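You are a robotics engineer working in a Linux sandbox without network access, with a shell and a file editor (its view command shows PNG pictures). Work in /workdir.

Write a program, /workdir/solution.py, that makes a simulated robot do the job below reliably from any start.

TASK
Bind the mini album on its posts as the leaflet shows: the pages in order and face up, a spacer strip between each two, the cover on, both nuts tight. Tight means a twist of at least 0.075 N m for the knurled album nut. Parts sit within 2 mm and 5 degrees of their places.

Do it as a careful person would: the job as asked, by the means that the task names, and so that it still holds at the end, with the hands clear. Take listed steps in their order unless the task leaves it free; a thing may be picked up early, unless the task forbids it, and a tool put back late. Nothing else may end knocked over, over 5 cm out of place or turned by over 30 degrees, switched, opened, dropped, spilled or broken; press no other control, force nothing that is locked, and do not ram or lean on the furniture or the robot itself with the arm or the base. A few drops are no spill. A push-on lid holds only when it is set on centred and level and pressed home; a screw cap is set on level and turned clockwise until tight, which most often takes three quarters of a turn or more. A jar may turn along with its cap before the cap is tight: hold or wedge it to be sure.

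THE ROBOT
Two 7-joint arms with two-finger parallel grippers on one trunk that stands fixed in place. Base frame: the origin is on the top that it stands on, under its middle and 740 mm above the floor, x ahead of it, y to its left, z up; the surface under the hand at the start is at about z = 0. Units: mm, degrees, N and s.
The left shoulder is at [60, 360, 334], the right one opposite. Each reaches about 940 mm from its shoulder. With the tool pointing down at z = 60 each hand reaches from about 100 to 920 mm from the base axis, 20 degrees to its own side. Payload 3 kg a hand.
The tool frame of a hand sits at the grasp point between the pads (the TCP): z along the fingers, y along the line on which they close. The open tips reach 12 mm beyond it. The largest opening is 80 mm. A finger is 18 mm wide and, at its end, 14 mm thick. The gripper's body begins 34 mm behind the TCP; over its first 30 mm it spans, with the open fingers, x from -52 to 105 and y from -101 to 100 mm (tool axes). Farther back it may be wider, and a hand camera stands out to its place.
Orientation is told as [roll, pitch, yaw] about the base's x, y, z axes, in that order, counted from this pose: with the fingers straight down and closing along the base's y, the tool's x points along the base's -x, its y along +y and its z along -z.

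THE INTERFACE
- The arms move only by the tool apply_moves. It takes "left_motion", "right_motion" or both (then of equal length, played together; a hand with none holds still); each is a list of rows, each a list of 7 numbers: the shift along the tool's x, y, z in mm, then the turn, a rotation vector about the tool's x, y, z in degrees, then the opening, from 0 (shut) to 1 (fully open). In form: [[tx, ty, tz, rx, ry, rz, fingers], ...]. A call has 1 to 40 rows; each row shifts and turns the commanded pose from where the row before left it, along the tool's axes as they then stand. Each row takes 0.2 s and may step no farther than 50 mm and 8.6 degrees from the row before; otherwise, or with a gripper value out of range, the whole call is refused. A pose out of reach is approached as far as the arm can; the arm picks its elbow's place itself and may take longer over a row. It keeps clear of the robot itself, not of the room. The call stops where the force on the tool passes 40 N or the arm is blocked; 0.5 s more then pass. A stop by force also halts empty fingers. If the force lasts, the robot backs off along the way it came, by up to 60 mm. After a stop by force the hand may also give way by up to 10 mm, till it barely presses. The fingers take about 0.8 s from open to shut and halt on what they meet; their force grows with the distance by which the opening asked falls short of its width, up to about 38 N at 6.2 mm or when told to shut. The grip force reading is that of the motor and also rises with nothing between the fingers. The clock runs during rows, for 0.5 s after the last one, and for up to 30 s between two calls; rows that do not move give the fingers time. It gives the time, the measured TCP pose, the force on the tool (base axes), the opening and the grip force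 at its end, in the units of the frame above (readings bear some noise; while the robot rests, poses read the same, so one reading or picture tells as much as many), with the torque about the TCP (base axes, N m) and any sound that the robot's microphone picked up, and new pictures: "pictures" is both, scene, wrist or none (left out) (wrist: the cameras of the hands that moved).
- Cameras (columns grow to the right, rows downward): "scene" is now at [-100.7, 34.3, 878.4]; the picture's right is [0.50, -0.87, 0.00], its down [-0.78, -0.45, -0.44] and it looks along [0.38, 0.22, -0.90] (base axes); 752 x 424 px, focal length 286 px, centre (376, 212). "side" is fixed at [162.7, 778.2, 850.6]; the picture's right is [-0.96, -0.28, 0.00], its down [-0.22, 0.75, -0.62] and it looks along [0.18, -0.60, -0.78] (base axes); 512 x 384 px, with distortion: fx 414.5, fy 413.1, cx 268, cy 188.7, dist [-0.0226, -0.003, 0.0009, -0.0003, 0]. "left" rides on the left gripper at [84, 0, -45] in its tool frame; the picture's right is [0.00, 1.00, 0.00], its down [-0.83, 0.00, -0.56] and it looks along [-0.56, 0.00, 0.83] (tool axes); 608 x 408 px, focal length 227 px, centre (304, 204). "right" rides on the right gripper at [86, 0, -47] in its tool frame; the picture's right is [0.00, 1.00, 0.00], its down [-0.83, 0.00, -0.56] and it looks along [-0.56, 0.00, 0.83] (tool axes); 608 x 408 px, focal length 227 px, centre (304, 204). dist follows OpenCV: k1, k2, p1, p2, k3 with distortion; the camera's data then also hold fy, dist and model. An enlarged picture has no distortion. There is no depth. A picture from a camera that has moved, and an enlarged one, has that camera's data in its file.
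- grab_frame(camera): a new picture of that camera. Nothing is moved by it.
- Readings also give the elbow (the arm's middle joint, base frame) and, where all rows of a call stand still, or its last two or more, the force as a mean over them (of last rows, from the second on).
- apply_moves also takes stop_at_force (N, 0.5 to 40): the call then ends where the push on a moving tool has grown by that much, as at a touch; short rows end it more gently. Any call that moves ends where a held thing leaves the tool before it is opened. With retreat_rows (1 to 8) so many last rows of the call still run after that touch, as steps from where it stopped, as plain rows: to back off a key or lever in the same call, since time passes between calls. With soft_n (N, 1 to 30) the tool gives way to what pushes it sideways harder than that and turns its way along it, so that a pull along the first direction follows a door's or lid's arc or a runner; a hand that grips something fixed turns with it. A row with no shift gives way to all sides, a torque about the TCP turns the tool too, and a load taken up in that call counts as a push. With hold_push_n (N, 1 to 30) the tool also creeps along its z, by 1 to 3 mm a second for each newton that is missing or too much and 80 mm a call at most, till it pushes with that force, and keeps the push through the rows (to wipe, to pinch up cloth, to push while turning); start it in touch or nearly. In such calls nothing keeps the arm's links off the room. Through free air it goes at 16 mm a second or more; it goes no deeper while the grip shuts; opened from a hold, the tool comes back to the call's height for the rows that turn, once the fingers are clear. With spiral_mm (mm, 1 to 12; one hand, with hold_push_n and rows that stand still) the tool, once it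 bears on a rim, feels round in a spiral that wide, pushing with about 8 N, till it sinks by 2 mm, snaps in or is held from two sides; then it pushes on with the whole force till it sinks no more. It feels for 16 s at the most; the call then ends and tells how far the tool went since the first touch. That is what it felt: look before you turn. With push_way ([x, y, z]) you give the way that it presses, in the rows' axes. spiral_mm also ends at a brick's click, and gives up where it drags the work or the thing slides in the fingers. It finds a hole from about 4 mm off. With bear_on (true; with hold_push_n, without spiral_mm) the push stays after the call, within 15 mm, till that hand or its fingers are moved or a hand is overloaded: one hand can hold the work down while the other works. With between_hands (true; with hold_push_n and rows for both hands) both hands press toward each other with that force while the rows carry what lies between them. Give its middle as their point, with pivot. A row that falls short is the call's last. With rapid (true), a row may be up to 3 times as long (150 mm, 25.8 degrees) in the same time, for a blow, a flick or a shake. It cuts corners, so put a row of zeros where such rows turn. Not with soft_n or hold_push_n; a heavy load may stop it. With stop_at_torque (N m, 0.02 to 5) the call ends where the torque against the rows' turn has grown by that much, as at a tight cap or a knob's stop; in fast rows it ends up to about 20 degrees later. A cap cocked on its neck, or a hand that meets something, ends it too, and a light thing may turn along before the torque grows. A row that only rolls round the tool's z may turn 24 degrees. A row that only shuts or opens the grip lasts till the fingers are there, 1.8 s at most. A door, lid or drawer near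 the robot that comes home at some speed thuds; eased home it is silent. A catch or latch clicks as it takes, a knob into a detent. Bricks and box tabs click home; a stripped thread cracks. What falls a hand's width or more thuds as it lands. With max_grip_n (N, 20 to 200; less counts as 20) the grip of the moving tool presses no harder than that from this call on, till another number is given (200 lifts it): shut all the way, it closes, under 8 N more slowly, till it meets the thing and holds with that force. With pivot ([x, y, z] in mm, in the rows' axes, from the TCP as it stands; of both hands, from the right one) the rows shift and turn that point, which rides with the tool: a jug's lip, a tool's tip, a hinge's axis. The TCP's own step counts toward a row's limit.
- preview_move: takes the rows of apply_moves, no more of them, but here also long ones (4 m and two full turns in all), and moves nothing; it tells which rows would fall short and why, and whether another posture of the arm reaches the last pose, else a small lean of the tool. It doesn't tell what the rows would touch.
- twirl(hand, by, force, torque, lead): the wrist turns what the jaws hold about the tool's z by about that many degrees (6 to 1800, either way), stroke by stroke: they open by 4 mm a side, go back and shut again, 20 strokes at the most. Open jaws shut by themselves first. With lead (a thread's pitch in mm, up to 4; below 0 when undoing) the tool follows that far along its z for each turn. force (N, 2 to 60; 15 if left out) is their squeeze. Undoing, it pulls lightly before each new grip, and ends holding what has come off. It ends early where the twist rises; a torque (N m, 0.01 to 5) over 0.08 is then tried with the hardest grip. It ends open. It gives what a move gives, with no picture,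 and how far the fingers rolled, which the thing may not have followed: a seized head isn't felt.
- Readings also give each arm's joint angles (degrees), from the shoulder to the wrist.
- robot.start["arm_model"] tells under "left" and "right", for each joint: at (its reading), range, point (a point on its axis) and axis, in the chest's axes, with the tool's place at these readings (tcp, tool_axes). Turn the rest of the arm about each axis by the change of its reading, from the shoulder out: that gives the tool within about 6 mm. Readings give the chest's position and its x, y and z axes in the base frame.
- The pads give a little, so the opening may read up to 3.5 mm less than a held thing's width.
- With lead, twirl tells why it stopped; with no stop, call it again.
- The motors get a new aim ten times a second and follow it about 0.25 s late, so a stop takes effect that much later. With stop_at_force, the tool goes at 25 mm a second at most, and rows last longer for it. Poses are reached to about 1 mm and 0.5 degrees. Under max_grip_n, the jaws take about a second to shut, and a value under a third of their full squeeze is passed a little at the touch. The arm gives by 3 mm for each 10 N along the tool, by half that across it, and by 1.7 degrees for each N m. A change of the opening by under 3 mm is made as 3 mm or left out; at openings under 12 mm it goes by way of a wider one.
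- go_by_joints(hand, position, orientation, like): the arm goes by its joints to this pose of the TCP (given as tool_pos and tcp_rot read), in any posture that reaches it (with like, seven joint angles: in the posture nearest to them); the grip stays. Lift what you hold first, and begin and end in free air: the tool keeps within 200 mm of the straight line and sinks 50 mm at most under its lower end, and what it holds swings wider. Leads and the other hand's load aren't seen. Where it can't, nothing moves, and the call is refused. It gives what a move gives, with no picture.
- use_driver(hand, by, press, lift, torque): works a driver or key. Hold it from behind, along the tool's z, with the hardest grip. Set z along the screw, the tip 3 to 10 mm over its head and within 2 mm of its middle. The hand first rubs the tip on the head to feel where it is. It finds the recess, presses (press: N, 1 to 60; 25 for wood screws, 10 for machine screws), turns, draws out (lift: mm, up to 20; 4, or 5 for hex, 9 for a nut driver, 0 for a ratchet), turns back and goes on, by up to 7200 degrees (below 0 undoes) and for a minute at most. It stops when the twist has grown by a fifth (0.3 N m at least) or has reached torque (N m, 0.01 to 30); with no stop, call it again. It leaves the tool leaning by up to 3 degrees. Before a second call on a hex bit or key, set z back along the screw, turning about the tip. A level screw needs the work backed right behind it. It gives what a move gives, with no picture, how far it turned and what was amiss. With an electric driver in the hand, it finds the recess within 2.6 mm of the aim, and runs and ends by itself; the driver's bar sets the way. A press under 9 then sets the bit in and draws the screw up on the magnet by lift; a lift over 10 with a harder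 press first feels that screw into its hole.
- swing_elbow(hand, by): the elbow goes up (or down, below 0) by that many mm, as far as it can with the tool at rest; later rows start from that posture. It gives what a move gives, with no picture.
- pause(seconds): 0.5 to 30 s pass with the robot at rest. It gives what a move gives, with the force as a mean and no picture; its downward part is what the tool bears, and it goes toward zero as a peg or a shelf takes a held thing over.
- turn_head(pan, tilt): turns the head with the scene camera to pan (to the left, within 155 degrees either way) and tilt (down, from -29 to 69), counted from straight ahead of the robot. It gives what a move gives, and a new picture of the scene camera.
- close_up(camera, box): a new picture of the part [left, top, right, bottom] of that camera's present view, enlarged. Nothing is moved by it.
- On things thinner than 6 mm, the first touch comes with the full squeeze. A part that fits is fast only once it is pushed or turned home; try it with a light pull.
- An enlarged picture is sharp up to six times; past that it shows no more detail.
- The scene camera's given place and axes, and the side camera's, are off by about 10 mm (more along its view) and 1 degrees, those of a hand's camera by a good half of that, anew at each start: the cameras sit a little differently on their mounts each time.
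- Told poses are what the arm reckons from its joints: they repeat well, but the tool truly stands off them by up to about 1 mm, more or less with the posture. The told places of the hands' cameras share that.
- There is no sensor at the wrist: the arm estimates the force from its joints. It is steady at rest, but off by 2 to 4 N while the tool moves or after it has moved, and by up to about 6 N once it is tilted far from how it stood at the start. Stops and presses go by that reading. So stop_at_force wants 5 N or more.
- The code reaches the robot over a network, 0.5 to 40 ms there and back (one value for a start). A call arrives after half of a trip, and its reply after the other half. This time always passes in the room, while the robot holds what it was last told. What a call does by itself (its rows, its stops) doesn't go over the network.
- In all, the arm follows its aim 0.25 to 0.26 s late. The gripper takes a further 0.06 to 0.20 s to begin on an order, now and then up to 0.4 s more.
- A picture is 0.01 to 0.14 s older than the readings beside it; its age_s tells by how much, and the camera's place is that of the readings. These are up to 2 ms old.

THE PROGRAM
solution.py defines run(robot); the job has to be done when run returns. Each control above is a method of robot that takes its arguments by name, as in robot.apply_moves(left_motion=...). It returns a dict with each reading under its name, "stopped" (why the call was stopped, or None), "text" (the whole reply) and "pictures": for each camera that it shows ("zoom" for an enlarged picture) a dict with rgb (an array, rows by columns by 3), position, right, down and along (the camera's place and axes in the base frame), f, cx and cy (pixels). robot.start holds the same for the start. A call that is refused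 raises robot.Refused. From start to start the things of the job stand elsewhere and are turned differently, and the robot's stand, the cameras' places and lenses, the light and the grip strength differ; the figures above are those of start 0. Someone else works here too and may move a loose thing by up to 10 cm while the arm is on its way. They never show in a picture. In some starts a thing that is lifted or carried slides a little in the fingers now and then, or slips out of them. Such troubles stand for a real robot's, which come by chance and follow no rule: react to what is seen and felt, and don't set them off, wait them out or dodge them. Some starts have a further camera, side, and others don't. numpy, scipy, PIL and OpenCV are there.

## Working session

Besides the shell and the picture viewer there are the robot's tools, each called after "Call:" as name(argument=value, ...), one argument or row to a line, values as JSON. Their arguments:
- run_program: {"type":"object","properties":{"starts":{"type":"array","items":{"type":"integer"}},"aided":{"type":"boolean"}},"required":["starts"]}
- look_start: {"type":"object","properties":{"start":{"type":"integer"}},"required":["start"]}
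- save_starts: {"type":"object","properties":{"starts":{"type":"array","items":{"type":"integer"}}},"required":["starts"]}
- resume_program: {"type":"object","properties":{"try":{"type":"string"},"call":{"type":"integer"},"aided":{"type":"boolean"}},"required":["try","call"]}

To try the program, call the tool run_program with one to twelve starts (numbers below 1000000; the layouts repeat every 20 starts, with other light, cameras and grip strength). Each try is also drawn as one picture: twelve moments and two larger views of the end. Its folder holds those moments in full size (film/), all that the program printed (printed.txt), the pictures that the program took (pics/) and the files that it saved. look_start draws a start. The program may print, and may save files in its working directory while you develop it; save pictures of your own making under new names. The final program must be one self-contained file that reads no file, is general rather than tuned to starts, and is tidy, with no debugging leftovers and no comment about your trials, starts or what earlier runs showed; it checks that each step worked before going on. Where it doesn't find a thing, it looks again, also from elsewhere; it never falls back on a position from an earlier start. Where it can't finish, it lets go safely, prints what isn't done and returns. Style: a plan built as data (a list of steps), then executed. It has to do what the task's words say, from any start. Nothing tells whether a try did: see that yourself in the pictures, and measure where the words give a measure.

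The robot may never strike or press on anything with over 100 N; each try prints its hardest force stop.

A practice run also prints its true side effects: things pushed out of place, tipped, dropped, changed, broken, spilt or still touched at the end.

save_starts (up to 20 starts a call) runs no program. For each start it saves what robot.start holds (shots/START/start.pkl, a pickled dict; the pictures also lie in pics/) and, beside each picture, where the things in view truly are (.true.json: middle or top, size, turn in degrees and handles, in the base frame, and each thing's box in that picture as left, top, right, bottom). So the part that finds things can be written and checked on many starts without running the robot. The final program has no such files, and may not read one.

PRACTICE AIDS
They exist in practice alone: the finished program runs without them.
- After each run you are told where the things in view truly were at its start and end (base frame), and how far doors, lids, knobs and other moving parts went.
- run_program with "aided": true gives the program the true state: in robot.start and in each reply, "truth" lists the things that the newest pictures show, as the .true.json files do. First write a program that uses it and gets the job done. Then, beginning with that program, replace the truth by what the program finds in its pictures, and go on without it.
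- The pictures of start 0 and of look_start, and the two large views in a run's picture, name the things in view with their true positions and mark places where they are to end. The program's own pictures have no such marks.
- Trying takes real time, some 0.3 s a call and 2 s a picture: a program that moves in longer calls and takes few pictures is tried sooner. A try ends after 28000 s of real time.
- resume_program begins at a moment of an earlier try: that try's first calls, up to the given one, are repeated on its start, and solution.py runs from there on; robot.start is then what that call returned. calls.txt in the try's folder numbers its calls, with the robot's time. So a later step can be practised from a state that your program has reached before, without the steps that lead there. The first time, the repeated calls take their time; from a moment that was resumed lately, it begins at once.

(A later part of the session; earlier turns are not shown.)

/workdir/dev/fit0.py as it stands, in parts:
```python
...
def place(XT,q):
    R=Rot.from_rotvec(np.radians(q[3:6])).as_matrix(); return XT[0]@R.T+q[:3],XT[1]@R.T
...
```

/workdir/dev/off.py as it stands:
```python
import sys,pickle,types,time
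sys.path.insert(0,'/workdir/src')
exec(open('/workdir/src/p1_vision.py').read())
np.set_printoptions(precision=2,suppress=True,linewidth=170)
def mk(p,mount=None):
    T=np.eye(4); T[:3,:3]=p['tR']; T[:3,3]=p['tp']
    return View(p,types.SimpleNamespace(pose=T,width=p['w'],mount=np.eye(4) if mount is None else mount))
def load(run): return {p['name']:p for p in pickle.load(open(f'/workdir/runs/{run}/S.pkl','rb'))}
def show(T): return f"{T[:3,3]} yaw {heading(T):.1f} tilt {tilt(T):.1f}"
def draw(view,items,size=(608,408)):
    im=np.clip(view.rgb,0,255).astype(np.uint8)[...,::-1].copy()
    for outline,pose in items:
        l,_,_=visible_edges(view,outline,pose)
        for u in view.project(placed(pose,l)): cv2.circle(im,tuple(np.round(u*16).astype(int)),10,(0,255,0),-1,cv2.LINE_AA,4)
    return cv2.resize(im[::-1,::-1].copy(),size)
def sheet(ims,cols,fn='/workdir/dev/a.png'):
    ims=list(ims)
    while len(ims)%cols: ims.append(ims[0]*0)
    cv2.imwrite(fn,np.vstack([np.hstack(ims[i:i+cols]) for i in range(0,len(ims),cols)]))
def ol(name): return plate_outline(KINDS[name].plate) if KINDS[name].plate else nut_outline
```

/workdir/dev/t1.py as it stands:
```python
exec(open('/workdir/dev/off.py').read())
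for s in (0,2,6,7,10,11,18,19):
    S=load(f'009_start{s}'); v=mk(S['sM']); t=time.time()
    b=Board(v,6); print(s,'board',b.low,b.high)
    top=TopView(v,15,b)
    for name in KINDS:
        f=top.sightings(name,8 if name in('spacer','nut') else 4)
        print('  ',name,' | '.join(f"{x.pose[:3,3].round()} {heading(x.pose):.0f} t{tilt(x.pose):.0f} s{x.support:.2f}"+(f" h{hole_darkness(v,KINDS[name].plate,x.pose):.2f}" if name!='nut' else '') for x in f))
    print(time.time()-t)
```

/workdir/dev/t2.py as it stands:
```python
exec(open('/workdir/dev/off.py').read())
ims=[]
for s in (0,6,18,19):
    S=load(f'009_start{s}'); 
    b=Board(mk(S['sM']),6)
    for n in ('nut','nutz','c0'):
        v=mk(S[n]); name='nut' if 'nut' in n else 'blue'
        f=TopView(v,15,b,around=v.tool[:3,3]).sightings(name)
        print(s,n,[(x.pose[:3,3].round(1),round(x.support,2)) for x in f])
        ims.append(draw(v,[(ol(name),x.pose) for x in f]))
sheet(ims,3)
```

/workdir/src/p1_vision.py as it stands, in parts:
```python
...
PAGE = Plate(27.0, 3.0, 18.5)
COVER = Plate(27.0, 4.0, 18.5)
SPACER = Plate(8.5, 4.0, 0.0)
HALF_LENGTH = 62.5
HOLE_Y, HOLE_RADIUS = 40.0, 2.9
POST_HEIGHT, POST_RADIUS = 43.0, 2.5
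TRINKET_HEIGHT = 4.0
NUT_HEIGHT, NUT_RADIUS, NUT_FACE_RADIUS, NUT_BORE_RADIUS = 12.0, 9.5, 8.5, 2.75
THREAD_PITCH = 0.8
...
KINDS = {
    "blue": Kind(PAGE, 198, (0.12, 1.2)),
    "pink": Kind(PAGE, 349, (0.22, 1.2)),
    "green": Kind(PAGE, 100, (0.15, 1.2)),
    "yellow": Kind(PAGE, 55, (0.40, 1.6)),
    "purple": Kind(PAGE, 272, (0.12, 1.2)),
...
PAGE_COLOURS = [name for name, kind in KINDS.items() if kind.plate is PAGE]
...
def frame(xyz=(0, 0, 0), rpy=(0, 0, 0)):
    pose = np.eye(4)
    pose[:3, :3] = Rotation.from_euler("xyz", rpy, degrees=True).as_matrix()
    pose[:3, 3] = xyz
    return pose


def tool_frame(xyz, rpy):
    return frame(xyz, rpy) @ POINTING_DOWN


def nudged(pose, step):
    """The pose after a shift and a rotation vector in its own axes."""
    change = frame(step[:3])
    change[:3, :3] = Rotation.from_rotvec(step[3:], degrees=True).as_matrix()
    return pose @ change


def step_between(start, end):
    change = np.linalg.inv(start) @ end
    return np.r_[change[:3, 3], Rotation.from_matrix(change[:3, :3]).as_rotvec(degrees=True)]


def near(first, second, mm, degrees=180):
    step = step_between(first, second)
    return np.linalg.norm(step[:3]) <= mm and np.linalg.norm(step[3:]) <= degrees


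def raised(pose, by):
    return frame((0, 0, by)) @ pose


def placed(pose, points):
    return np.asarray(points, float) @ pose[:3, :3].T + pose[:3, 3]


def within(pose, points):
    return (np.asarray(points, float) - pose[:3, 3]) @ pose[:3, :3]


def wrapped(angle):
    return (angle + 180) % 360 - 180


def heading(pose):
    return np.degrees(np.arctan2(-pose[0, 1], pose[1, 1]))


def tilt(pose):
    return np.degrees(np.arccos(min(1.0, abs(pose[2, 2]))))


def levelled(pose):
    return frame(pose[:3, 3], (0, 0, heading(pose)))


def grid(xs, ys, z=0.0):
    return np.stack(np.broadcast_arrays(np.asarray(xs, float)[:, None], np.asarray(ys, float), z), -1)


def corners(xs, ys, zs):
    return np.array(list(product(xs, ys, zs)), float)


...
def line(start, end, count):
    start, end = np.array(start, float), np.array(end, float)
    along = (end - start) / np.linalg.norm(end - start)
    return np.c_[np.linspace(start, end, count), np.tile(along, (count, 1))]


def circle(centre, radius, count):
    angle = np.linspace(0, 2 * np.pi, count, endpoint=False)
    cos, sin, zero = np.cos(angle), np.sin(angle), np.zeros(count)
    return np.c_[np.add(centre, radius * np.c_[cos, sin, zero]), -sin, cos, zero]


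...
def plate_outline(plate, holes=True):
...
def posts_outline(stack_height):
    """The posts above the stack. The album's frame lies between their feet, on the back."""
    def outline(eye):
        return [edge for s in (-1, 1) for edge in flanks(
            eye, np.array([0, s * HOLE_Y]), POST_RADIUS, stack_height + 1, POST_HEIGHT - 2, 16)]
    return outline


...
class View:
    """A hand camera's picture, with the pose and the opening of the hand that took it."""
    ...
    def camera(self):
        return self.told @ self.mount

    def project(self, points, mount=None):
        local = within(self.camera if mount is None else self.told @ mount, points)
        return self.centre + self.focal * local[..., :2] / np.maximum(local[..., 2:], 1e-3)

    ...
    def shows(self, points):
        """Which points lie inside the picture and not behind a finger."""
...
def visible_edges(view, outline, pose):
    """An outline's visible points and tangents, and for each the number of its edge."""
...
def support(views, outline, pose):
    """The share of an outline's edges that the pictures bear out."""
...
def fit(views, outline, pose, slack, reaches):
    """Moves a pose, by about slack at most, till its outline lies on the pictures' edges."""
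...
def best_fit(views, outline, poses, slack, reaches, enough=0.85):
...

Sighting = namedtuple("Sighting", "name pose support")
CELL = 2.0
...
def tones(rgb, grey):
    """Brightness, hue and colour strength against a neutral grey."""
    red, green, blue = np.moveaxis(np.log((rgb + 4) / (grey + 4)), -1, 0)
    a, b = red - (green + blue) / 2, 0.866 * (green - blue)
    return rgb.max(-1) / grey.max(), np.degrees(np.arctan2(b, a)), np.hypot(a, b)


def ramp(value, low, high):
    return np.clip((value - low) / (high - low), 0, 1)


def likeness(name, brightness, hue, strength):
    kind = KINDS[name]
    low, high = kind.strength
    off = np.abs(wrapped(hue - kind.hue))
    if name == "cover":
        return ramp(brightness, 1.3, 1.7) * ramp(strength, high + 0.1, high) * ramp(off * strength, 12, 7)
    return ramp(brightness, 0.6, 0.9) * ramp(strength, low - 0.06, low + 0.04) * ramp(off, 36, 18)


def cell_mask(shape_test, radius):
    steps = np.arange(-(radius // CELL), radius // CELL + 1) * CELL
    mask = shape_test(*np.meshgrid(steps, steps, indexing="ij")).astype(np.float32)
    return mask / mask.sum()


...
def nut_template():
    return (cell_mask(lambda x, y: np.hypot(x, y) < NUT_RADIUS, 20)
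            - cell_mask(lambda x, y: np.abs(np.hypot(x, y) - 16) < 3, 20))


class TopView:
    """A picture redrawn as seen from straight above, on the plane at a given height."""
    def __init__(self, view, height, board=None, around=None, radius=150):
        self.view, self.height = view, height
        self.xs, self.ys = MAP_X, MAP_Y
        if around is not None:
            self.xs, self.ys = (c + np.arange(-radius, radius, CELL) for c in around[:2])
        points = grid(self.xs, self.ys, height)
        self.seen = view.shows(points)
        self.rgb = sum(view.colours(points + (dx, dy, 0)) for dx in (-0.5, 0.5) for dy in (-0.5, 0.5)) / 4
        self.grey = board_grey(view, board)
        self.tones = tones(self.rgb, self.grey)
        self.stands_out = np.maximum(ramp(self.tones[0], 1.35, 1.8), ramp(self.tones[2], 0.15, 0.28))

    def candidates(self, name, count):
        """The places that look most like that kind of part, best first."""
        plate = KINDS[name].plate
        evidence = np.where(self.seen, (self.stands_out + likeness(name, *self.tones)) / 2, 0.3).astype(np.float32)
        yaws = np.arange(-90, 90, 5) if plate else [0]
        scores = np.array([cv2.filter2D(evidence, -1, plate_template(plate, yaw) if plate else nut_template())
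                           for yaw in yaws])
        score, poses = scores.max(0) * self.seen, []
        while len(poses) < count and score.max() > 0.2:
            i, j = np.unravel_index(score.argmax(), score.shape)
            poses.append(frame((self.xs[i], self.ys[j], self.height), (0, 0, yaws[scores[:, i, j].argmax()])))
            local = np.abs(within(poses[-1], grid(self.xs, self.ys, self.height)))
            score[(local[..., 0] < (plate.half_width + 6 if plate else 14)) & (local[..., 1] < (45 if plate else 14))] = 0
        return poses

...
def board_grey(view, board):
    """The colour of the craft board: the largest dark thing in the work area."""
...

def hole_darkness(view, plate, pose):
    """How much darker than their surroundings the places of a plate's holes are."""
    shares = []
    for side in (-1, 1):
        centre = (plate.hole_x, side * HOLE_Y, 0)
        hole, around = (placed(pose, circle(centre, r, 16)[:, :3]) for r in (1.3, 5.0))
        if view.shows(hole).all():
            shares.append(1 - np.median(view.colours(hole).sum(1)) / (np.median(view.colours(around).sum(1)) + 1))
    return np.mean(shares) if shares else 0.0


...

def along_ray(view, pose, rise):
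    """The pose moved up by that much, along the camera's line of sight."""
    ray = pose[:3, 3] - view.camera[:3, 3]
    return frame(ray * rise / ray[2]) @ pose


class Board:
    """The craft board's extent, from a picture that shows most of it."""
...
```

```bash
cd /workdir; python3 - <<'EOF'
s=open('src/p1_vision.py').read()
a=s.index('def hole_darkness'); b=s.index('def along_ray')
s=s[:a]+'''def spot_contrast(view, pose, centres, inner, outer):
    """How much round spots on a part, such as its holes, differ from their surroundings."""
    contrasts = []
    for centre in centres:
        spot, around = (placed(pose, circle(centre, r, 16)[:, :3]) for r in (inner, outer))
        if view.shows(spot).all():
            spot, around = (np.median(view.colours(points), 0) for points in (spot, around))
            contrasts.append(np.linalg.norm(spot - around) / (np.linalg.norm(around) + 1))
    return np.mean(contrasts) if contrasts else 0.0


def hole_contrast(view, plate, pose):
    return spot_contrast(view, pose, [(plate.hole_x, s * HOLE_Y, 0) for s in (-1, 1)], 1.2, 5.0)


def has_colour(view, grey, name, pose):
    """Whether the face of a plate at this pose, beside any trinket, has that part's colour."""
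    plate = KINDS[name].plate
    points = placed(pose, grid(np.linspace(-0.8, 0.8, 12) * plate.half_width, np.r_[-58:-22:2, 24:60:2]))
    colours = view.colours(points)[view.shows(points)]
    if len(colours) < 100 or stands_out(*tones(colours, grey)).mean() < 0.7:
        return False
    if np.mean(colours.max(1) < 250) > 0.15:
        colours = colours[colours.max(1) < 250]
    rivals = [name] if plate is SPACER else PAGE_COLOURS + ["cover"]
    votes = {rival: likeness(rival, *tones(colours, grey)).mean() for rival in rivals}
    return votes[name] == max(votes.values()) and votes[name] > (0.3 if name == "cover" else 0.55)


LOOSE = (12, 12, 10, 8, 8, 10)


def examine(view, grey, name, pose):
    """Fits that kind of part at a likely place. Gives a sighting if it is truly there."""
    plate = KINDS[name].plate
    if plate is None:
        starts = [along_ray(view, pose, rise) for rise in (3, 9, -3)]
        result = best_fit([view], nut_outline, starts, (5, 5, 5, 1, 1, 1), (3, 2, 1, 0.6), 0.7)
        real = result.support > 0.5 and spot_contrast(view, result.pose, [(0, 0, 0)], 1.0, 6.0) > 0.2
        return Sighting(name, *result) if real else None
    starts = [along_ray(view, pose, rise) for rise in (0, -7, 7)]
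    rough = best_fit([view], plate_outline(plate, holes=False), starts, LOOSE, (6, 4, 2.5, 1.5), 0.8)
    pose = max((rough.pose, rough.pose @ frame(rpy=(0, 0, 180))), key=lambda p: hole_contrast(view, plate, p))
    result = fit([view], plate_outline(plate), pose, LOOSE, (2, 1, 0.6))
    real = result.support > 0.55 and has_colour(view, grey, name, result.pose)
    if plate is SPACER:
        real = real and hole_contrast(view, plate, result.pose) > 0.2
    return Sighting(name, *result) if real else None


'''+s[b:]
s=s.replace('''def likeness(name, brightness, hue, strength):''','''def stands_out(brightness, hue, strength):
    """How unlike the craft board a colour is."""
    return np.maximum(ramp(brightness, 1.35, 1.8), ramp(strength * np.minimum(brightness, 1.2), 0.16, 0.28))


def likeness(name, brightness, hue, strength):''')
s=s.replace('''        self.stands_out = np.maximum(ramp(self.tones[0], 1.35, 1.8), ramp(self.tones[2], 0.15, 0.28))
''','')
s=s.replace('(self.stands_out + likeness(name, *self.tones)) / 2','(stands_out(*self.tones) + likeness(name, *self.tones)) / 2')
s=s.replace('''    return ramp(brightness, 0.6, 0.9) * ramp(strength, low - 0.06, low + 0.04) * ramp(off, 36, 18)''','''    return ramp(strength * brightness, 0.14, 0.24) * ramp(strength, low - 0.06, low + 0.04) * ramp(off, 36, 18)''')
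open('src/p1_vision.py','w').write(s)
EOF
sed -i 's/hole_darkness/hole_contrast/' dev/t1.py; python3 dev/t1.py; python3 dev/t2.py
```

```text
0 board [ 216. -212.] [502. 542.]
   blue [345. -25.  19.] -0 t1 s0.94 h0.42
   pink [263. 350.  19.] -0 t1 s0.86 h0.11
   green [431. 351.  19.] -0 t2 s0.72 h0.11
   yellow [262. -25.  17.] -0 t1 s0.95 h0.20
   purple [347. 352.  18.] -0 t1 s0.84 h0.13
   cover [430. -25.  20.] -0 t2 s0.99 h0.60 | [287. 164.  12.] 1 t6 s0.81 h0.25
   spacer [ 341. -131.   17.] -90 t4 s1.00 h0.58 | [ 341. -180.   18.] -91 t3 s0.96 h0.59 | [342. 457.  17.] -90 t2 s1.00 h0.54 | [342. 508.  16.] -91 t2 s1.00 h0.49
   nut [386. 124.  16.] -0 t0 s0.92 | [386. 203.  17.] 0 t0 s0.87
4.394629955291748
2 board [ 206. -208.] [494. 552.]
   blue [340. -21.  18.] 1 t1 s0.93 h0.29
   pink [253. 357.  21.] 0 t0 s0.84 h0.12
   green [422. 358.  18.] 0 t0 s0.79 h0.17
   yellow [256. -21.  20.] 0 t1 s0.96 h0.26
   purple [337. 357.  20.] 0 t0 s0.79 h0.18
   cover [425. -20.  17.] 0 t1 s1.00 h0.74 | [280. 169.  16.] 1 t5 s0.73 h0.30
   spacer [ 337. -126.   17.] -90 t2 s0.99 h0.79 | [ 337. -176.   16.] -90 t2 s1.00 h0.81 | [331. 513.  20.] -91 t1 s1.00 h0.60 | [332. 463.  20.] -91 t1 s1.00 h0.69
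   nut [380. 129.  15.] 0 t0 s0.90 | [395. 219.  16.] 0 t0 s0.84
4.041747808456421
6 board [ 146. -106.] [438. 624.]
   blue [281.  83.  22.] -0 t2 s1.00 h0.42
   pink [200. 459.  26.] -0 t1 s0.89 h0.29
   green [368. 459.  22.] -0 t0 s0.84 h0.24
   yellow [197.  83.  24.] -1 t2 s0.94 h0.19
   purple [284. 459.  24.] -0 t1 s0.82 h0.25
   cover [365.  82.  22.] -0 t1 s1.00 h0.55 | [224. 272.  25.] -2 t7 s0.70 h0.26
   spacer [275. -22.  23.] -90 t4 s0.99 h0.74 | [275. -73.  21.] -91 t3 s1.00 h0.71
   nut [322. 314.  17.] 0 t0 s0.89
3.0560386180877686
7 board [ 206. -200.] [492. 550.]
   blue [336. -18.  14.] -1 t1 s0.91 h0.24
   pink [254. 360.  17.] -0 t0 s0.86 h0.15
   green [423. 359.  15.] -0 t0 s0.78 h0.13
   yellow [252. -18.  14.] -0 t0 s0.94 h0.37
   purple [338. 359.  16.] -0 t0 s0.82 h0.23
   cover [421. -19.  14.] -0 t1 s1.00 h0.78 | [277. 172.   7.] -0 t2 s0.77 h0.52
   spacer [ 331. -123.   14.] -90 t1 s1.00 h0.73 | [ 331. -173.   13.] -91 t2 s1.00 h0.87 | [334. 465.  16.] -91 t1 s1.00 h0.72 | [334. 515.  16.] -90 t1 s1.00 h0.69
   nut [377. 210.  16.] 0 t0 s0.85 | [376. 141.  15.] 0 t0 s0.89
3.8792405128479004
10 board [ 216. -204.] [504. 552.]
   blue [347. -19.  19.] -0 t1 s0.94 h0.28
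   pink [264. 358.  22.] -0 t0 s0.84 h0.16
   green [433. 360.  18.] 0 t1 s0.73 h0.13
   yellow [264. -18.  22.] -0 t2 s0.94 h0.31
   purple [348. 359.  20.] -0 t0 s0.80 h0.16
   cover [432. -19.  19.] -0 t1 s1.00 h0.52 | [288. 170.  15.] 1 t5 s0.71 h0.18
   spacer [ 342. -123.   19.] -90 t2 s1.00 h0.55 | [ 342. -173.   19.] -90 t2 s1.00 h0.66 | [343. 463.  21.] -90 t2 s1.00 h0.63 | [343. 513.  22.] -90 t1 s1.00 h0.60 | [282. -20.  14.] 0 t2 s0.78 h0.29
   nut [388. 130.  16.] 0 t0 s0.90 | [406. 204.  17.] 0 t0 s0.85
4.28402042388916
11 board [ 202. -208.] [486. 542.]
   blue [334. -21.  17.] -0 t1 s0.93 h0.24
   pink [250. 355.  17.] 0 t1 s0.86 h0.14
   green [419. 357.  10.] 0 t0 s0.75 h0.12
   yellow [250. -21.  19.] -0 t1 s0.95 h0.40
   purple [334. 355.  15.] -0 t1 s0.81 h0.17
   cover [418. -21.  17.] 0 t0 s1.00 h0.54 | [276. 169.  25.] -0 t9 s0.68 h0.19
   spacer [ 329. -128.   15.] -90 t3 s1.00 h0.61 | [ 329. -178.   15.] -89 t2 s1.00 h0.66 | [329. 511.  14.] -90 t1 s1.00 h0.55 | [329. 461.  14.] -91 t1 s1.00 h0.60
   nut [358. 213.  16.] 0 t0 s0.86 | [373. 127.  16.] 0 t0 s0.92
4.307216644287109
18 board [ 160. -160.] [452. 592.]
   blue [292.  29.  20.] -1 t2 s1.00 h0.26
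   pink [214. 405.  19.] -1 t1 s0.89 h0.18
   green [382. 403.  18.] -1 t1 s0.76 h0.13
   yellow [208.  30.  20.] -1 t1 s0.94 h0.19
   purple [298. 405.  18.] -1 t1 s0.84 h0.18
   cover [376.  28.  21.] -1 t1 s0.98 h0.48 | [235. 219.  13.] -0 t3 s0.75 h0.38
   spacer [285. -75.  21.] -90 t4 s0.99 h0.54 | [ 284. -125.   20.] -90 t3 s1.00 h0.57 | [294. 510.  17.] -92 t1 s1.00 h0.53 | [295. 562.  15.] -92 t1 s1.00 h0.53
   nut [335. 257.  17.] 0 t0 s0.85
4.007296323776245
19 board [ 158. -308.] [448. 450.]
   blue [ 290. -116.   22.] -0 t1 s0.91 h0.18
   pink [209. 260.  21.] 0 t1 s0.91 h0.08
   green [377. 259.  19.] -0 t1 s0.76 h0.15
   yellow [ 207. -115.   24.] -1 t1 s0.89 h0.17
   purple [292. 261.  18.] -0 t1 s0.85 h0.15
   cover [ 375. -117.   22.] -0 t0 s0.96 h0.59 | [232.  72.  13.] -1 t2 s0.72 h0.33
   spacer [288. 365.  18.] -91 t3 s0.99 h0.63 | [288. 415.  17.] -90 t3 s0.99 h0.57 | [ 284. -222.   21.] -90 t2 s0.99 h0.55 | [ 284. -272.   21.] -90 t2 s1.00 h0.63
   nut [331.  31.  16.] -0 t0 s0.89
3.961571216583252
0 nut [(array([386. , 133.9,  17. ]), np.float64(0.72)), (array([385.9, 206.9,  21.5]), np.float64(0.72))]
0 nutz [(array([386.2, 132.7,  18.3]), np.float64(0.7))]
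0 c0 [(array([344.8, -25.8,  16.8]), np.float64(0.99))]
6 nut [(array([327.8, 224.7,  17. ]), np.float64(0.78))]
6 nutz [(array([328.2, 224.5,  17.5]), np.float64(0.75))]
6 c0 [(array([283.1,  82.6,  17.3]), np.float64(1.0))]
18 nut [(array([330.5, 181.9,  19.6]), np.float64(0.82)), (array([332. , 256.1,  22. ]), np.float64(0.63))]
18 nutz [(array([330.5, 181.9,  19.2]), np.float64(0.74))]
18 c0 [(array([292. ,  29.1,  17.3]), np.float64(0.94)), (array([256. ,  64.9,  18. ]), np.float64(0.57))]
19 nut [(array([327.1,  31.6,  18. ]), np.float64(0.81)), (array([327.9, 105.4,  21.2]), np.float64(0.72))]
19 nutz [(array([327.1,  30.8,  18.8]), np.float64(0.79))]
19 c0 [(array([ 291.6, -117.5,   17.2]), np.float64(1.0))]
```

```bash
cd /workdir; python3 - <<'EOF'
s=open('src/p1_vision.py').read()
s=s.replace('''    rivals = [name] if plate is SPACER else PAGE_COLOURS + ["cover"]
    votes = {rival: likeness(rival, *tones(colours, grey)).mean() for rival in rivals}
    return votes[name] == max(votes.values()) and votes[name] > (0.3 if name == "cover" else 0.55)
''','''    shades = tones(colours, grey)
    votes = {rival: likeness(rival, *shades).mean() for rival in PAGE_COLOURS + ["cover", name]}
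    if plate is SPACER:
        return votes[name] > 0.55 and np.median(shades[1]) < (KINDS[name].hue + KINDS["yellow"].hue) / 2 + 2
    return votes[name] == max(votes.values()) and votes[name] > (0.3 if name == "cover" else 0.55)
''')
s=s.replace('''            - cell_mask(lambda x, y: np.abs(np.hypot(x, y) - 16) < 3, 20))''','''            - 2 * cell_mask(lambda x, y: np.abs(np.hypot(x, y) - 17) < 2.5, 20))''')
s=s.replace('''    return ramp(strength * brightness, 0.14, 0.24) * ramp(strength, low - 0.06, low + 0.04) * ramp(off, 36, 18)''','''    like = ramp(strength * brightness, 0.14, 0.24) * ramp(strength, low - 0.06, low + 0.04) * ramp(off, 36, 18)
    glare = ramp(brightness, 2.2, 2.6) * ramp(strength, 0.4, 0.3)
    return np.maximum(like, glare) if name == "nut" else like''')
s=s.replace('''    real = result.support > 0.55 and''','''    real = result.support > 0.6 and''')
open('src/p1_vision.py','w').write(s)
EOF
python3 dev/t1.py | grep -E "nut|spacer"
```

```text
   spacer [ 341. -131.   17.] -90 t4 s1.00 h0.58 | [ 341. -180.   18.] -91 t3 s0.96 h0.59 | [342. 457.  17.] -90 t2 s1.00 h0.54 | [342. 508.  16.] -91 t2 s1.00 h0.49
   nut [386. 123.  16.] -0 t0 s0.92 | [386. 203.  17.] 0 t0 s0.87
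   spacer [ 337. -126.   17.] -90 t2 s0.99 h0.79 | [ 337. -176.   16.] -90 t2 s1.00 h0.81 | [331. 513.  20.] -91 t1 s1.00 h0.60 | [332. 463.  20.] -91 t1 s1.00 h0.69
   nut [380. 129.  15.] 0 t0 s0.90 | [395. 219.  16.] 0 t0 s0.84
   spacer [275. -22.  23.] -90 t4 s0.99 h0.74 | [275. -73.  21.] -91 t3 s1.00 h0.71
   nut [322. 314.  17.] 0 t0 s0.89 | [322. 234.  17.] 0 t0 s0.86
   spacer [ 331. -123.   14.] -90 t1 s1.00 h0.73 | [ 331. -173.   13.] -91 t2 s1.00 h0.87 | [334. 465.  16.] -91 t1 s1.00 h0.72 | [334. 515.  16.] -90 t1 s1.00 h0.69
   nut [377. 210.  16.] 0 t0 s0.85 | [376. 141.  15.] 0 t0 s0.89
   spacer [ 342. -123.   19.] -90 t2 s1.00 h0.55 | [ 342. -173.   19.] -90 t2 s1.00 h0.66 | [343. 463.  21.] -90 t2 s1.00 h0.63 | [343. 513.  22.] -90 t1 s1.00 h0.60
   nut [388. 130.  16.] 0 t0 s0.90 | [406. 204.  17.] 0 t0 s0.85
   spacer [ 329. -128.   15.] -90 t3 s1.00 h0.61 | [ 329. -178.   15.] -89 t2 s1.00 h0.66 | [329. 511.  14.] -90 t1 s1.00 h0.55 | [329. 461.  14.] -91 t1 s1.00 h0.60
   nut [358. 213.  16.] 0 t0 s0.86 | [373. 127.  16.] 0 t0 s0.92
   spacer [285. -75.  21.] -90 t4 s0.99 h0.54 | [ 284. -125.   20.] -90 t3 s1.00 h0.57 | [294. 510.  17.] -92 t1 s1.00 h0.53 | [295. 562.  15.] -92 t1 s1.00 h0.53
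   nut [335. 257.  17.] 0 t0 s0.85 | [334. 178.  16.] 0 t0 s0.93
   spacer [288. 365.  18.] -91 t3 s0.99 h0.63 | [288. 415.  17.] -90 t3 s0.99 h0.57 | [ 284. -222.   21.] -90 t2 s0.99 h0.55 | [ 284. -272.   21.] -90 t2 s1.00 h0.63
   nut [331.  31.  16.] -0 t0 s0.89 | [331. 111.  18.] -0 t0 s1.00
```

```bash
cd /workdir; cat > src/p2_arm.py <<'EOF'


def leaflet_order(view, board):
    """The pages' colours in the order of the leaflet's steps, or None if it can't be read.

    Each step draws its new page in full colour, and the pages that are already on paler.
    """
    slope, across = np.arange(340, 20, -1.5), board.middle[1] + np.arange(450, -450, -1.5)
    points = grid(slope, across)
    points[..., 2] = points[..., 0] * np.cos(np.radians(30))
    points[..., 0] = board.high[0] + 20 + points[..., 0] * np.sin(np.radians(30))
    rgb, seen = cv2.GaussianBlur(view.colours(points), (0, 0), 1), view.shows(points)
    brightness, _, strength = tones(rgb, board_grey(view, board))
    paper = seen & (brightness > 1.4) & (strength < 0.25)
    if paper.mean() < 0.05:
        return None
    brightness, hue, strength = tones(rgb, np.median(rgb[paper], 0))
    paper = (seen & (brightness > 0.7) & (strength < 0.12)).astype(np.float32)
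    above = np.roll(cv2.blur(paper, (50, 8)), 17, 0)
    beside = np.minimum(*(np.roll(cv2.blur(paper, (8, 24)), shift, 1) for shift in (-27, 27)))
    printed = ramp(above, 0.2, 0.4) * ramp(beside, 0.1, 0.25)
    places = {}
    for name in PAGE_COLOURS:
        ink = seen * np.minimum(strength, 1.2) * ramp(np.abs(wrapped(hue - KINDS[name].hue)), 24, 12)
        score = cv2.blur(ink.astype(np.float32), (30, 9)) * printed
        row, column = np.unravel_index(score.argmax(), score.shape)
        best = score[row, column]
        score[max(0, row - 25):row + 25, max(0, column - 35):column + 35] = 0
        debug(f"  leaflet {name} {row} {column} {best:.2f} {score.max():.2f}")  #D
        if best < 0.12 or score.max() > 0.85 * best:
            return None
        places[name] = row, column
    top = min(row for row, _ in places.values())
    cells = {name: (round((row - top) / 58), column) for name, (row, column) in places.items()}
    if np.ptp([column for _, column in cells.values()]) > 280 or max(row for row, _ in cells.values()) > 2:
        return None
    return sorted(cells, key=cells.get)


def solve_mount(views, poses):
    """How a hand camera truly sits, from its fits of one page in several views.

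    Gives the correction of the camera's told place, and the worst remaining miss in mm.
    """
    marks = corners((-PAGE.half_width, PAGE.half_width), (-HALF_LENGTH + 10, HALF_LENGTH - 10), (0,))
    poses = [turned_toward(pose, poses[0]) for pose in poses]
    seen = [view.project(placed(pose, marks)) for view, pose in zip(views, poses)]
    scales = [np.linalg.norm(pose[:3, 3] - view.camera[:3, 3]) / view.focal for view, pose in zip(views, poses)]

    def misses(x):
        mount, points = nudged(np.eye(4), x[:6]), placed(nudged(poses[0], x[6:]), marks)
        return np.array([(view.project(points, mount) - pixels) * scale
                         for view, pixels, scale in zip(views, seen, scales)])

    def residuals(x):
        return np.r_[misses(x).ravel() / 0.2, x[:6] / (5, 5, 5, 0.8, 0.8, 0.8)]
    x = least_squares(residuals, np.zeros(12)).x
    debug(f"  mount {x[:6].round(2)} page {show(nudged(poses[0], x[6:]))} miss {np.abs(misses(x)).max((1, 2)).round(2)}")  #D
    return nudged(np.eye(4), x[:6]), np.abs(misses(x)).max()


def turned_toward(pose, other):
    """The pose or its half turn, whichever points the way the other does."""
    return pose if pose[:3, 1] @ other[:3, 1] >= 0 else pose @ frame(rpy=(0, 0, 180))


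# -------------------------------------------------------------------------------- arms

class Mishap(Exception):
    """An attempt went wrong and may be made again."""


class Unfinished(Exception):
    """A step can't be completed."""


TIP = 12.0
FULL_OPENING = 80.0
HAND = np.vstack([corners((-35, 35), (-101, 101), (-34, -64)), corners((-52, 105), (-50, 50), (-34, -64))])


class Arm:
    def __init__(self, robot, side):
        self.robot, self.side = robot, side
        self.outward = 1 if side == "left" else -1
        self.mount = np.eye(4)
        self.opening = FULL_OPENING
        self.parked = False
        self.load = None
        self.note(robot.start)
        self.first_view = View(robot.start["pictures"][side], self)

    def note(self, reply):
        self.pose = tool_frame(reply[self.side + "_tool_pos"], reply[self.side + "_tcp_rot"])
        self.width = reply[self.side + "_gripper_width"]
        self.reply = reply
        return reply["stopped"]

    def rows(self, way, pace, turn=8.0):
        rows, start = [], self.pose
        for end in way:
            shift, spin = end[:3, 3] - start[:3, 3], step_between(start, end)[3:]
            count = int(max(1, np.ceil(np.linalg.norm(shift) / pace), np.ceil(np.linalg.norm(spin) / turn)))
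            for i in range(count):
                axes = nudged(start, np.r_[0, 0, 0, spin * i / count])[:3, :3]
                rows.append([float(v) for v in (*(shift @ axes / count), *(spin / count), self.opening / FULL_OPENING)])
            start = end
        return rows

    def preview(self, way):
        """Whether the arm can go this way, and if not, whether it can stand at its end at all."""
        try:
            text = self.robot.preview_move(**{self.side + "_motion": self.rows(way, 2000, 180)})["text"]
        except self.robot.Refused:
            return False, True
        debug_preview(self, way, text)  #D
        return "every row is in reach" in text, True

    def follow(self, way, pace=40, **options):
        """Moves along the poses. Gives the reason if the move was stopped."""
        rows = self.rows(way, pace)
        self.parked = False
        for first in range(0, len(rows), 40):
            stopped = self.note(self.robot.apply_moves(**{self.side + "_motion": rows[first:first + 40]}, **options))
            if stopped:
                debug(f"    stopped {self.side} {show(self.pose)} w {self.width}: {stopped[:110]}")  #D
                return stopped
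        return None

    def rise(self, by, pace=15, **options):
        return self.follow([raised(self.pose, by)], pace, **options)

    def lower(self, by, force):
        """Goes straight down till it has gone that far or touches. Gives the way left."""
        end = self.pose[2, 3] - by
        self.rise(-by, 3, stop_at_force=force)
        return self.pose[2, 3] - end

    def settle(self, goal, mm=0.35, degrees=0.35):
        """Creeps to a pose against the joints' friction."""
        for _ in range(6):
            step = step_between(self.pose, goal)
            if near(self.pose, goal, mm, degrees):
                break
            self.follow([nudged(self.pose, step * (0.7 if near(self.pose, goal, 1.5, 1.5) else 1))], 15)

    def jaws(self, opening):
        self.opening = opening
        self.follow([self.pose])

    def look(self, points=None, margin=6, most=5):
        """A new picture, enlarged to the points and a margin in mm around them, if given."""
        if points is None:
            reply = self.robot.grab_frame(camera=self.side)
        else:
            first = self.first_view
            points = (points[:, None] + corners(*[(-margin, margin)] * 3)).reshape(-1, 3)
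            pixels = first.project(placed(first.tool, within(self.pose, points)), self.mount)
            size = np.array(first.rgb.shape[1::-1], float)
            low, high = np.clip(pixels.min(0), 0, size), np.clip(pixels.max(0), 0, size)
            box = size * max(((high - low) / size).max(), 1 / most)
            low = np.clip((low + high - box) / 2, 0, size - box)
            reply = self.robot.close_up(camera=self.side, box=[float(v) for v in (*low, *(low + box))])
        debug_picture(self, reply)  #D
        return View(next(iter(reply["pictures"].values())), self)


def sweep(stations, turn):
    """Poses along straight legs between stations, turning evenly about the vertical."""
    start, end = stations[0], stations[-1]
    lean = step_between(start, frame(rpy=(0, 0, -turn)) @ end)[3:]
    places = np.array([station[:3, 3] for station in stations])
    marks = np.r_[0, np.cumsum(np.linalg.norm(np.diff(places, axis=0), axis=1) + 1)]
    marks /= marks[-1]
    way = []
    for share in np.union1d(marks[1:], np.linspace(0, 1, int(abs(turn) // 60) + 2)[1:]):
        pose = frame(rpy=(0, 0, turn * share)) @ nudged(start, np.r_[0, 0, 0, lean * share])
        pose[:3, 3] = [np.interp(share, marks, axis) for axis in places.T]
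        way.append(pose)
    return way


def at_least(pose, height):
    return raised(pose, max(0, height - pose[2, 3]))
EOF
cat > src/p3_job.py <<'EOF'


# --------------------------------------------------------------------------------- job

Load = namedtuple("Load", "name pose")
Pick = namedtuple("Pick", "arm grip rest")
LOOK_RISE = 62.0
CALIBRATION_VIEWS = [
    ((0, 0, 70), (0, 0, 90)), ((0, 35, 60), (0, 30, 90)), ((-55, 10, 60), (0, 0, 90)),
    ((50, 10, 60), (0, 0, 90)), ((0, -15, 80), (0, -20, 90)), ((0, -30, 150), (0, 0, 90)),
    ((0, 0, 70), (0, 0, 175)), ((5, 0, 70), (0, 0, 0)), ((0, 0, 70), (0, 0, -90)),
]


def outline_of(name):
    plate = KINDS[name].plate
    return plate_outline(plate) if plate else nut_outline


def extent(name):
    """The corners of the box around a part, in its own frame."""
    plate = KINDS[name].plate
    if plate is None:
        return corners((-NUT_RADIUS, NUT_RADIUS), (-NUT_RADIUS, NUT_RADIUS), (-NUT_HEIGHT, 0))
    return corners((-plate.half_width, plate.half_width), (-HALF_LENGTH, HALF_LENGTH), (-plate.thickness, 0))


def size_of(name):
    return np.ptp(extent(name), axis=0)


class Job:
    def __init__(self, robot):
        self.robot = robot
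        self.left, self.right = Arm(robot, "left"), Arm(robot, "right")
        self.board = None
        self.album = None
        self.order = None
        self.stack = []
        self.nuts_on = []
        self.known = {name: [] for name in KINDS}
        self.rests = []

    # ---- getting about

    @property
    def floor(self):
        return self.board.height if self.board else 0.0

    def clear(self, arm, way, load=None, over_album=True):
        """Whether the hand keeps off the leaflet and the board, and a load off the album."""
        if self.board is None:
            return True
        for start, end in zip(way, way[1:]):
            step = step_between(start, end)
            for share in np.linspace(0, 1, 7)[1:]:
                pose = nudged(start, np.r_[0, 0, 0, step[3:] * share])
                pose[:3, 3] += share * (end[:3, 3] - start[:3, 3])
                hand = placed(pose, HAND)
                if np.any(hand[:, 0] > self.board.high[0] + 12 + 0.55 * hand[:, 2]) or hand[:, 2].min() < self.floor + 16:
                    return False
                if load and not over_album and self.over_album(load.name, pose @ load.pose):
                    return False
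        return True

    def over_album(self, name, pose, margin=8):
        low, high = extent(name)[[0, -1]]
        local = within(self.album, placed(pose, grid(np.linspace(low[0], high[0], 4), np.linspace(low[1], high[1], 6))))
        return np.any((np.abs(local[..., 0] + PAGE.hole_x) < PAGE.half_width + margin)
                      & (np.abs(local[..., 1]) < HALF_LENGTH + margin))

    def route(self, arm, goal, before=(), after=(), load=None):
        """A way to the goal that the arm can go: up, across and down. None if there is none."""
        start = before[-1] if before else arm.pose
        height = self.floor + (66 if load else 80)
        up, over = at_least(start, height), at_least(goal, height)
        if not self.clear(arm, [over, goal, *after]):
            return None
        lane = self.board.middle[0] + 65 if self.board else 400
        ys = up[1, 3], over[1, 3]
        hubs = [[], [np.clip(360 * arm.outward, min(ys), max(ys))], ys]
        turn = wrapped(heading(over) - heading(up))
        turns = [turn] + [turn - np.copysign(360, turn)] * int(abs(turn) > 25)
        ways = [[up, *sweep([up, *(frame((lane, y, max(up[2, 3], over[2, 3]))) for y in hub), over], by), goal]
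                for by in turns for hub in hubs]
        ways = [way for way in ways if self.clear(arm, way)]
        if load:
            ways.sort(key=lambda way: not self.clear(arm, way, load, over_album=False))
        for way in ways:
            fine, possible = arm.preview([*before, *way, *after])
            if fine or not possible:
                return way if fine else None
        return None

    def travel(self, arm, goal):
        """Goes to the goal with an empty hand, if it can. Tells whether it got there."""
        self.make_room(arm)
        way = self.route(arm, goal)
        return way is not None and not arm.follow(way)

    def make_room(self, arm):
        self.park(self.right if arm is self.left else self.left)

    def park(self, arm):
        if arm.parked:
            return
        goal = tool_frame((330, 620 * arm.outward, 300), (0, 0, 45 * arm.outward))
        for rise in (0, 200, 130):
            up = [at_least(arm.pose, rise)] if rise else []
            way = self.route(arm, goal, before=up)
            if way and not arm.follow(up + way):
                break
        else:
            arm.rise(60)
            try:
                arm.note(self.robot.go_by_joints(hand=arm.side, position=goal[:3, 3].tolist(),
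                                                 orientation=[0, 0, 45 * arm.outward]))
            except self.robot.Refused:
                raise Unfinished(f"the {arm.side} arm finds no way out of the work area") from None
        arm.parked = True

    # ---- preparing

    def withdraw_hands(self):
        for arm in (self.left, self.right):
            high = at_least(arm.pose, 350)
            arm.follow([frame((-30, 0, 0)) @ high, frame((min(0, 420 - high[0, 3]), 0, 0)) @ high])
        self.park(self.left)

    def survey(self):
        for y in (120, -50, 280):
            if self.travel(self.right, tool_frame((380, y, 300), (0, 25, 0))):
                self.overview = self.right.look()
                board = Board(self.overview)
                if board.found:
                    self.board = board
                    self.remember(self.overview, KINDS)
                    debug(f"  board {board.low} {board.high}")  #D
                    if any(self.known[name] for name in PAGE_COLOURS):
                        return
        raise Unfinished("the craft board with the parts was not found")

    def read_leaflet(self):
        x, y = self.board.middle
        for back, aside, height, pitch in ((30, 0, 280, -45), (0, -70, 270, -45), (50, 60, 250, -50), (0, 0, 330, -38)):
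            if self.travel(self.right, tool_frame((x + back, min(y + aside, 230), height), (0, pitch, 0))):
                self.order = leaflet_order(self.right.look(), self.board)
                if self.order:
                    print("The leaflet's order:", ", ".join(self.order))
                    return
        raise Unfinished("the leaflet could not be read")

    def calibrate(self, side):
        """Finds how a hand camera sits, by looking at one page from several sides."""
        arm = getattr(self, side)
        handy = np.array([370, 330 if arm is self.left else -20])
        pages = sorted((name for name in PAGE_COLOURS if self.known[name]),
                       key=lambda name: np.linalg.norm(self.known[name][0][:2, 3] - handy))
        self.make_room(arm)
        for name in (pages[:1] + pages)[:4]:
            views, poses = [], []
            spot = frame(self.where(name)[:3, 3])
            for offset, rpy in CALIBRATION_VIEWS:
                if self.travel(arm, spot @ tool_frame(offset, rpy)):
                    view = arm.look(placed(self.where(name), extent(name)), margin=12)
                    pose = self.sight(view, name, spot[:3, 3])
                    if pose is not None:
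                        views.append(view)
                        poses.append(pose)
            if len(views) >= 4:
                mount, miss = solve_mount(views, poses)
                if miss < 1.2:
                    arm.mount = mount
                    if arm is self.right:
                        self.overview.mount = mount
                        self.board = Board(self.overview)
                        self.remember(self.overview, KINDS)
                    return
        raise Unfinished(f"the {side} hand's camera could not be calibrated")

    def find_album(self):
        """The back has the cover's paper; its posts tell it from the cover."""
        for _ in range(2):
            for back in sorted(self.known["cover"], key=lambda pose: hole_contrast(self.overview, COVER, pose)):
                back = turned_toward(levelled(back), np.eye(4))
                views = self.album_views(back @ frame((COVER.hole_x, 0, 0)))
                if len(views) < 2:
                    continue
                starts = [raised(back, rise) for rise in (0, -5, 5, -10, -15)]
                back = levelled(best_fit(views, plate_outline(COVER, holes=False), starts,
                                         (8, 8, 8, 0.5, 0.5, 4), (6, 4, 2, 1, 0.6)).pose)
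                starts = [back @ frame(rpy=(0, 0, yaw)) @ frame((COVER.hole_x, y, 0))
                          for y in (0, -4, 4, -8, 8) for yaw in (0, 180)]
                posts = best_fit(views, posts_outline(0), starts, (3, 4, 0.01, 0.01, 0.01, 3), (3, 2, 1, 0.6), 0.8)
                debug(f"  back {show(back)} posts {show(posts.pose)} s {posts.support:.2f}")  #D
                debug_draw("album", views, [(posts_outline(0), posts.pose), (plate_outline(COVER, False), back)])  #D
                if posts.support > 0.6:
                    self.album = posts.pose
                    self.board.height = back[2, 3] - COVER.thickness
                    self.known["cover"] = [pose for pose in self.known["cover"] if not self.bound("cover", pose)]
                    self.rests = [turned_toward(levelled(pose), self.album) @ frame((0, 0, -size_of(name)[2]))
                                  for name in PAGE_COLOURS + ["cover"] for pose in self.known[name]]
                    return
            self.known["cover"] = []
            self.where("cover")
        raise Unfinished("the album back with its posts was not found")

    # ---- keeping track of the loose parts

    def bound(self, name, pose):
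        """Whether what was seen at this pose is the album or a part that is on it."""
        if self.album is None:
            return False
        x, y, z = within(self.album, pose[:3, 3])
        if name == "nut":
            return z > self.stack_height and any(np.hypot(x, y - side * HOLE_Y) < 12 for side in self.nuts_on)
        aligned = abs(pose[:3, 1] @ self.album[:3, 1]) > 0.995
        return aligned and abs(x + KINDS[name].plate.hole_x) < 8 and abs(y) < 12 and name in ("spacer", "cover")

    def sightings(self, view, name, around=None, heights=(10,)):
        found = []
        for height in heights:
            top = TopView(view, self.floor + height, self.board, around)
            found += top.sightings(name, 8 if name in ("spacer", "nut") else 4)
        found.sort(key=lambda sighting: -sighting.support)
        poses = []
        for sighting in found:
            if not self.bound(name, sighting.pose) and not any(near(sighting.pose, pose, 20) for pose in poses):
                poses.append(sighting.pose)
        return poses if name in ("spacer", "nut", "cover") else poses[:1]

    def remember(self, view, names, heights=(10,)):
        for name in names:
            found = self.sightings(view, name, heights=heights)
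            if found:
                self.known[name] = found
            debug(f"  seen {name}: " + " | ".join(show(pose) for pose in found))  #D

    def sight(self, view, name, around, heights=(10,)):
        """The pose of the part of that kind that a picture shows nearest to a place."""
        found = self.sightings(view, name, around, heights)
        return min(found, key=lambda pose: np.linalg.norm(pose[:3, 3] - around), default=None)

    def forget(self, name, pose):
        self.known[name] = [other for other in self.known[name] if not near(other, pose, 25)]

    def where(self, name):
        """Where a loose part of that kind was last seen. Looks for one if none is known."""
        x, y = self.board.middle
        lookouts = [(self.right, 30, -50, 300), (self.left, 50, 270, 300), (self.right, 30, -260, 300),
                    (self.right, 60, -50, 190), (self.right, 60, -250, 190), (self.left, 70, 130, 190),
                    (self.left, 70, 300, 190), (self.right, -40, -130, 230), (self.left, 0, 400, 260)]
        for arm, ahead, aside, height in lookouts:
            if self.known[name]:
                break
            if self.travel(arm, tool_frame((x + ahead, y + aside, height), (0, 25, 0))):
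                self.remember(arm.look(), [name], heights=(10, 35))
        if not self.known[name]:
            raise Unfinished(f"no loose {name} was found")
        return self.known[name][0]

    # ---- picking up and putting down

    def grips(self, name, pose, direct, view):
        """Poses of the hand in the part's frame, the most convenient first."""
        width, length, thickness = size_of(name)
        if name == "nut":
            options = [(abs(yaw - 90) / 90, np.linalg.inv(pose) @ tool_frame(pose[:3, 3] + (0, 0, 4), (0, 0, yaw)))
                       for yaw in (90, 135, 45, 0, 180, -45, -90)]
        else:
            depth = 1.5 if direct else 3.0
            leans = (0,) if direct else (0, 15, 30, -10)
            offsets = (0, -15, 15, -28, 28) + ((-42, 42) if name == "spacer" or not direct else ())
            offsets += () if direct else (-50, 50)
            options = [(abs(offset) / 30 + abs(lean) / 12 + abs(wrapped(heading(pose) + yaw - 45)) / 400,
                        tool_frame((0, offset, TIP - thickness - depth), (0, lean, yaw)))
                       for lean, offset, yaw in product(leans, offsets, (90, -90))]
        if view is not None:
            grey = board_grey(view, self.board)
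            beside = np.linspace(width / 2 + 3, width / 2 + 21, 8)
            prints = grid(np.linspace(-10, 10, 9), np.r_[-beside, beside], TIP - 2)
            options = [(cost + 8 * stands_out(*tones(view.colours(points), grey))[view.shows(points)].sum() / 144, grip)
                       for cost, grip in options for points in [placed(pose @ grip, prints)]]
        return [grip for _, grip in sorted(options, key=lambda option: option[0])]

    def free_rests(self):
        taken = [pose for poses in self.known.values() for pose in poses]
        return [rest for rest in self.rests if not any(near(rest, pose, 60) for pose in taken)]

    def choose(self, name, pose, target, view=None, arms=None):
        """An arm and a grip with which the part gets to its target, or else to a free rest."""
        rests = sorted(self.free_rests(), key=lambda rest: np.linalg.norm(rest[:2, 3] - (350, 0)))[:2]
        for arm, direct in ((self.right, True), (self.left, False), (self.right, False)):
            if arms and arm not in arms:
                continue
            self.make_room(arm)
            for grip in self.grips(name, pose, direct, view):
                hand, load = pose @ grip, Load(name, np.linalg.inv(grip))
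                above = raised(hand, LOOK_RISE)
                if direct:
                    goals = [(None, goal) for goal in target(load)]
                else:
                    goals = [(rest, rest @ frame((0, 0, size_of(name)[2]), (0, 0, yaw)) @ grip)
                             for rest in rests for yaw in ((0, -25, 25, 180) if name != "spacer" else (0, 180, -20, 160))]
                way = goals and self.route(arm, above, after=[hand])
                for rest, goal in goals if way else []:
                    if self.route(arm, goal, before=[*way, hand], load=load):
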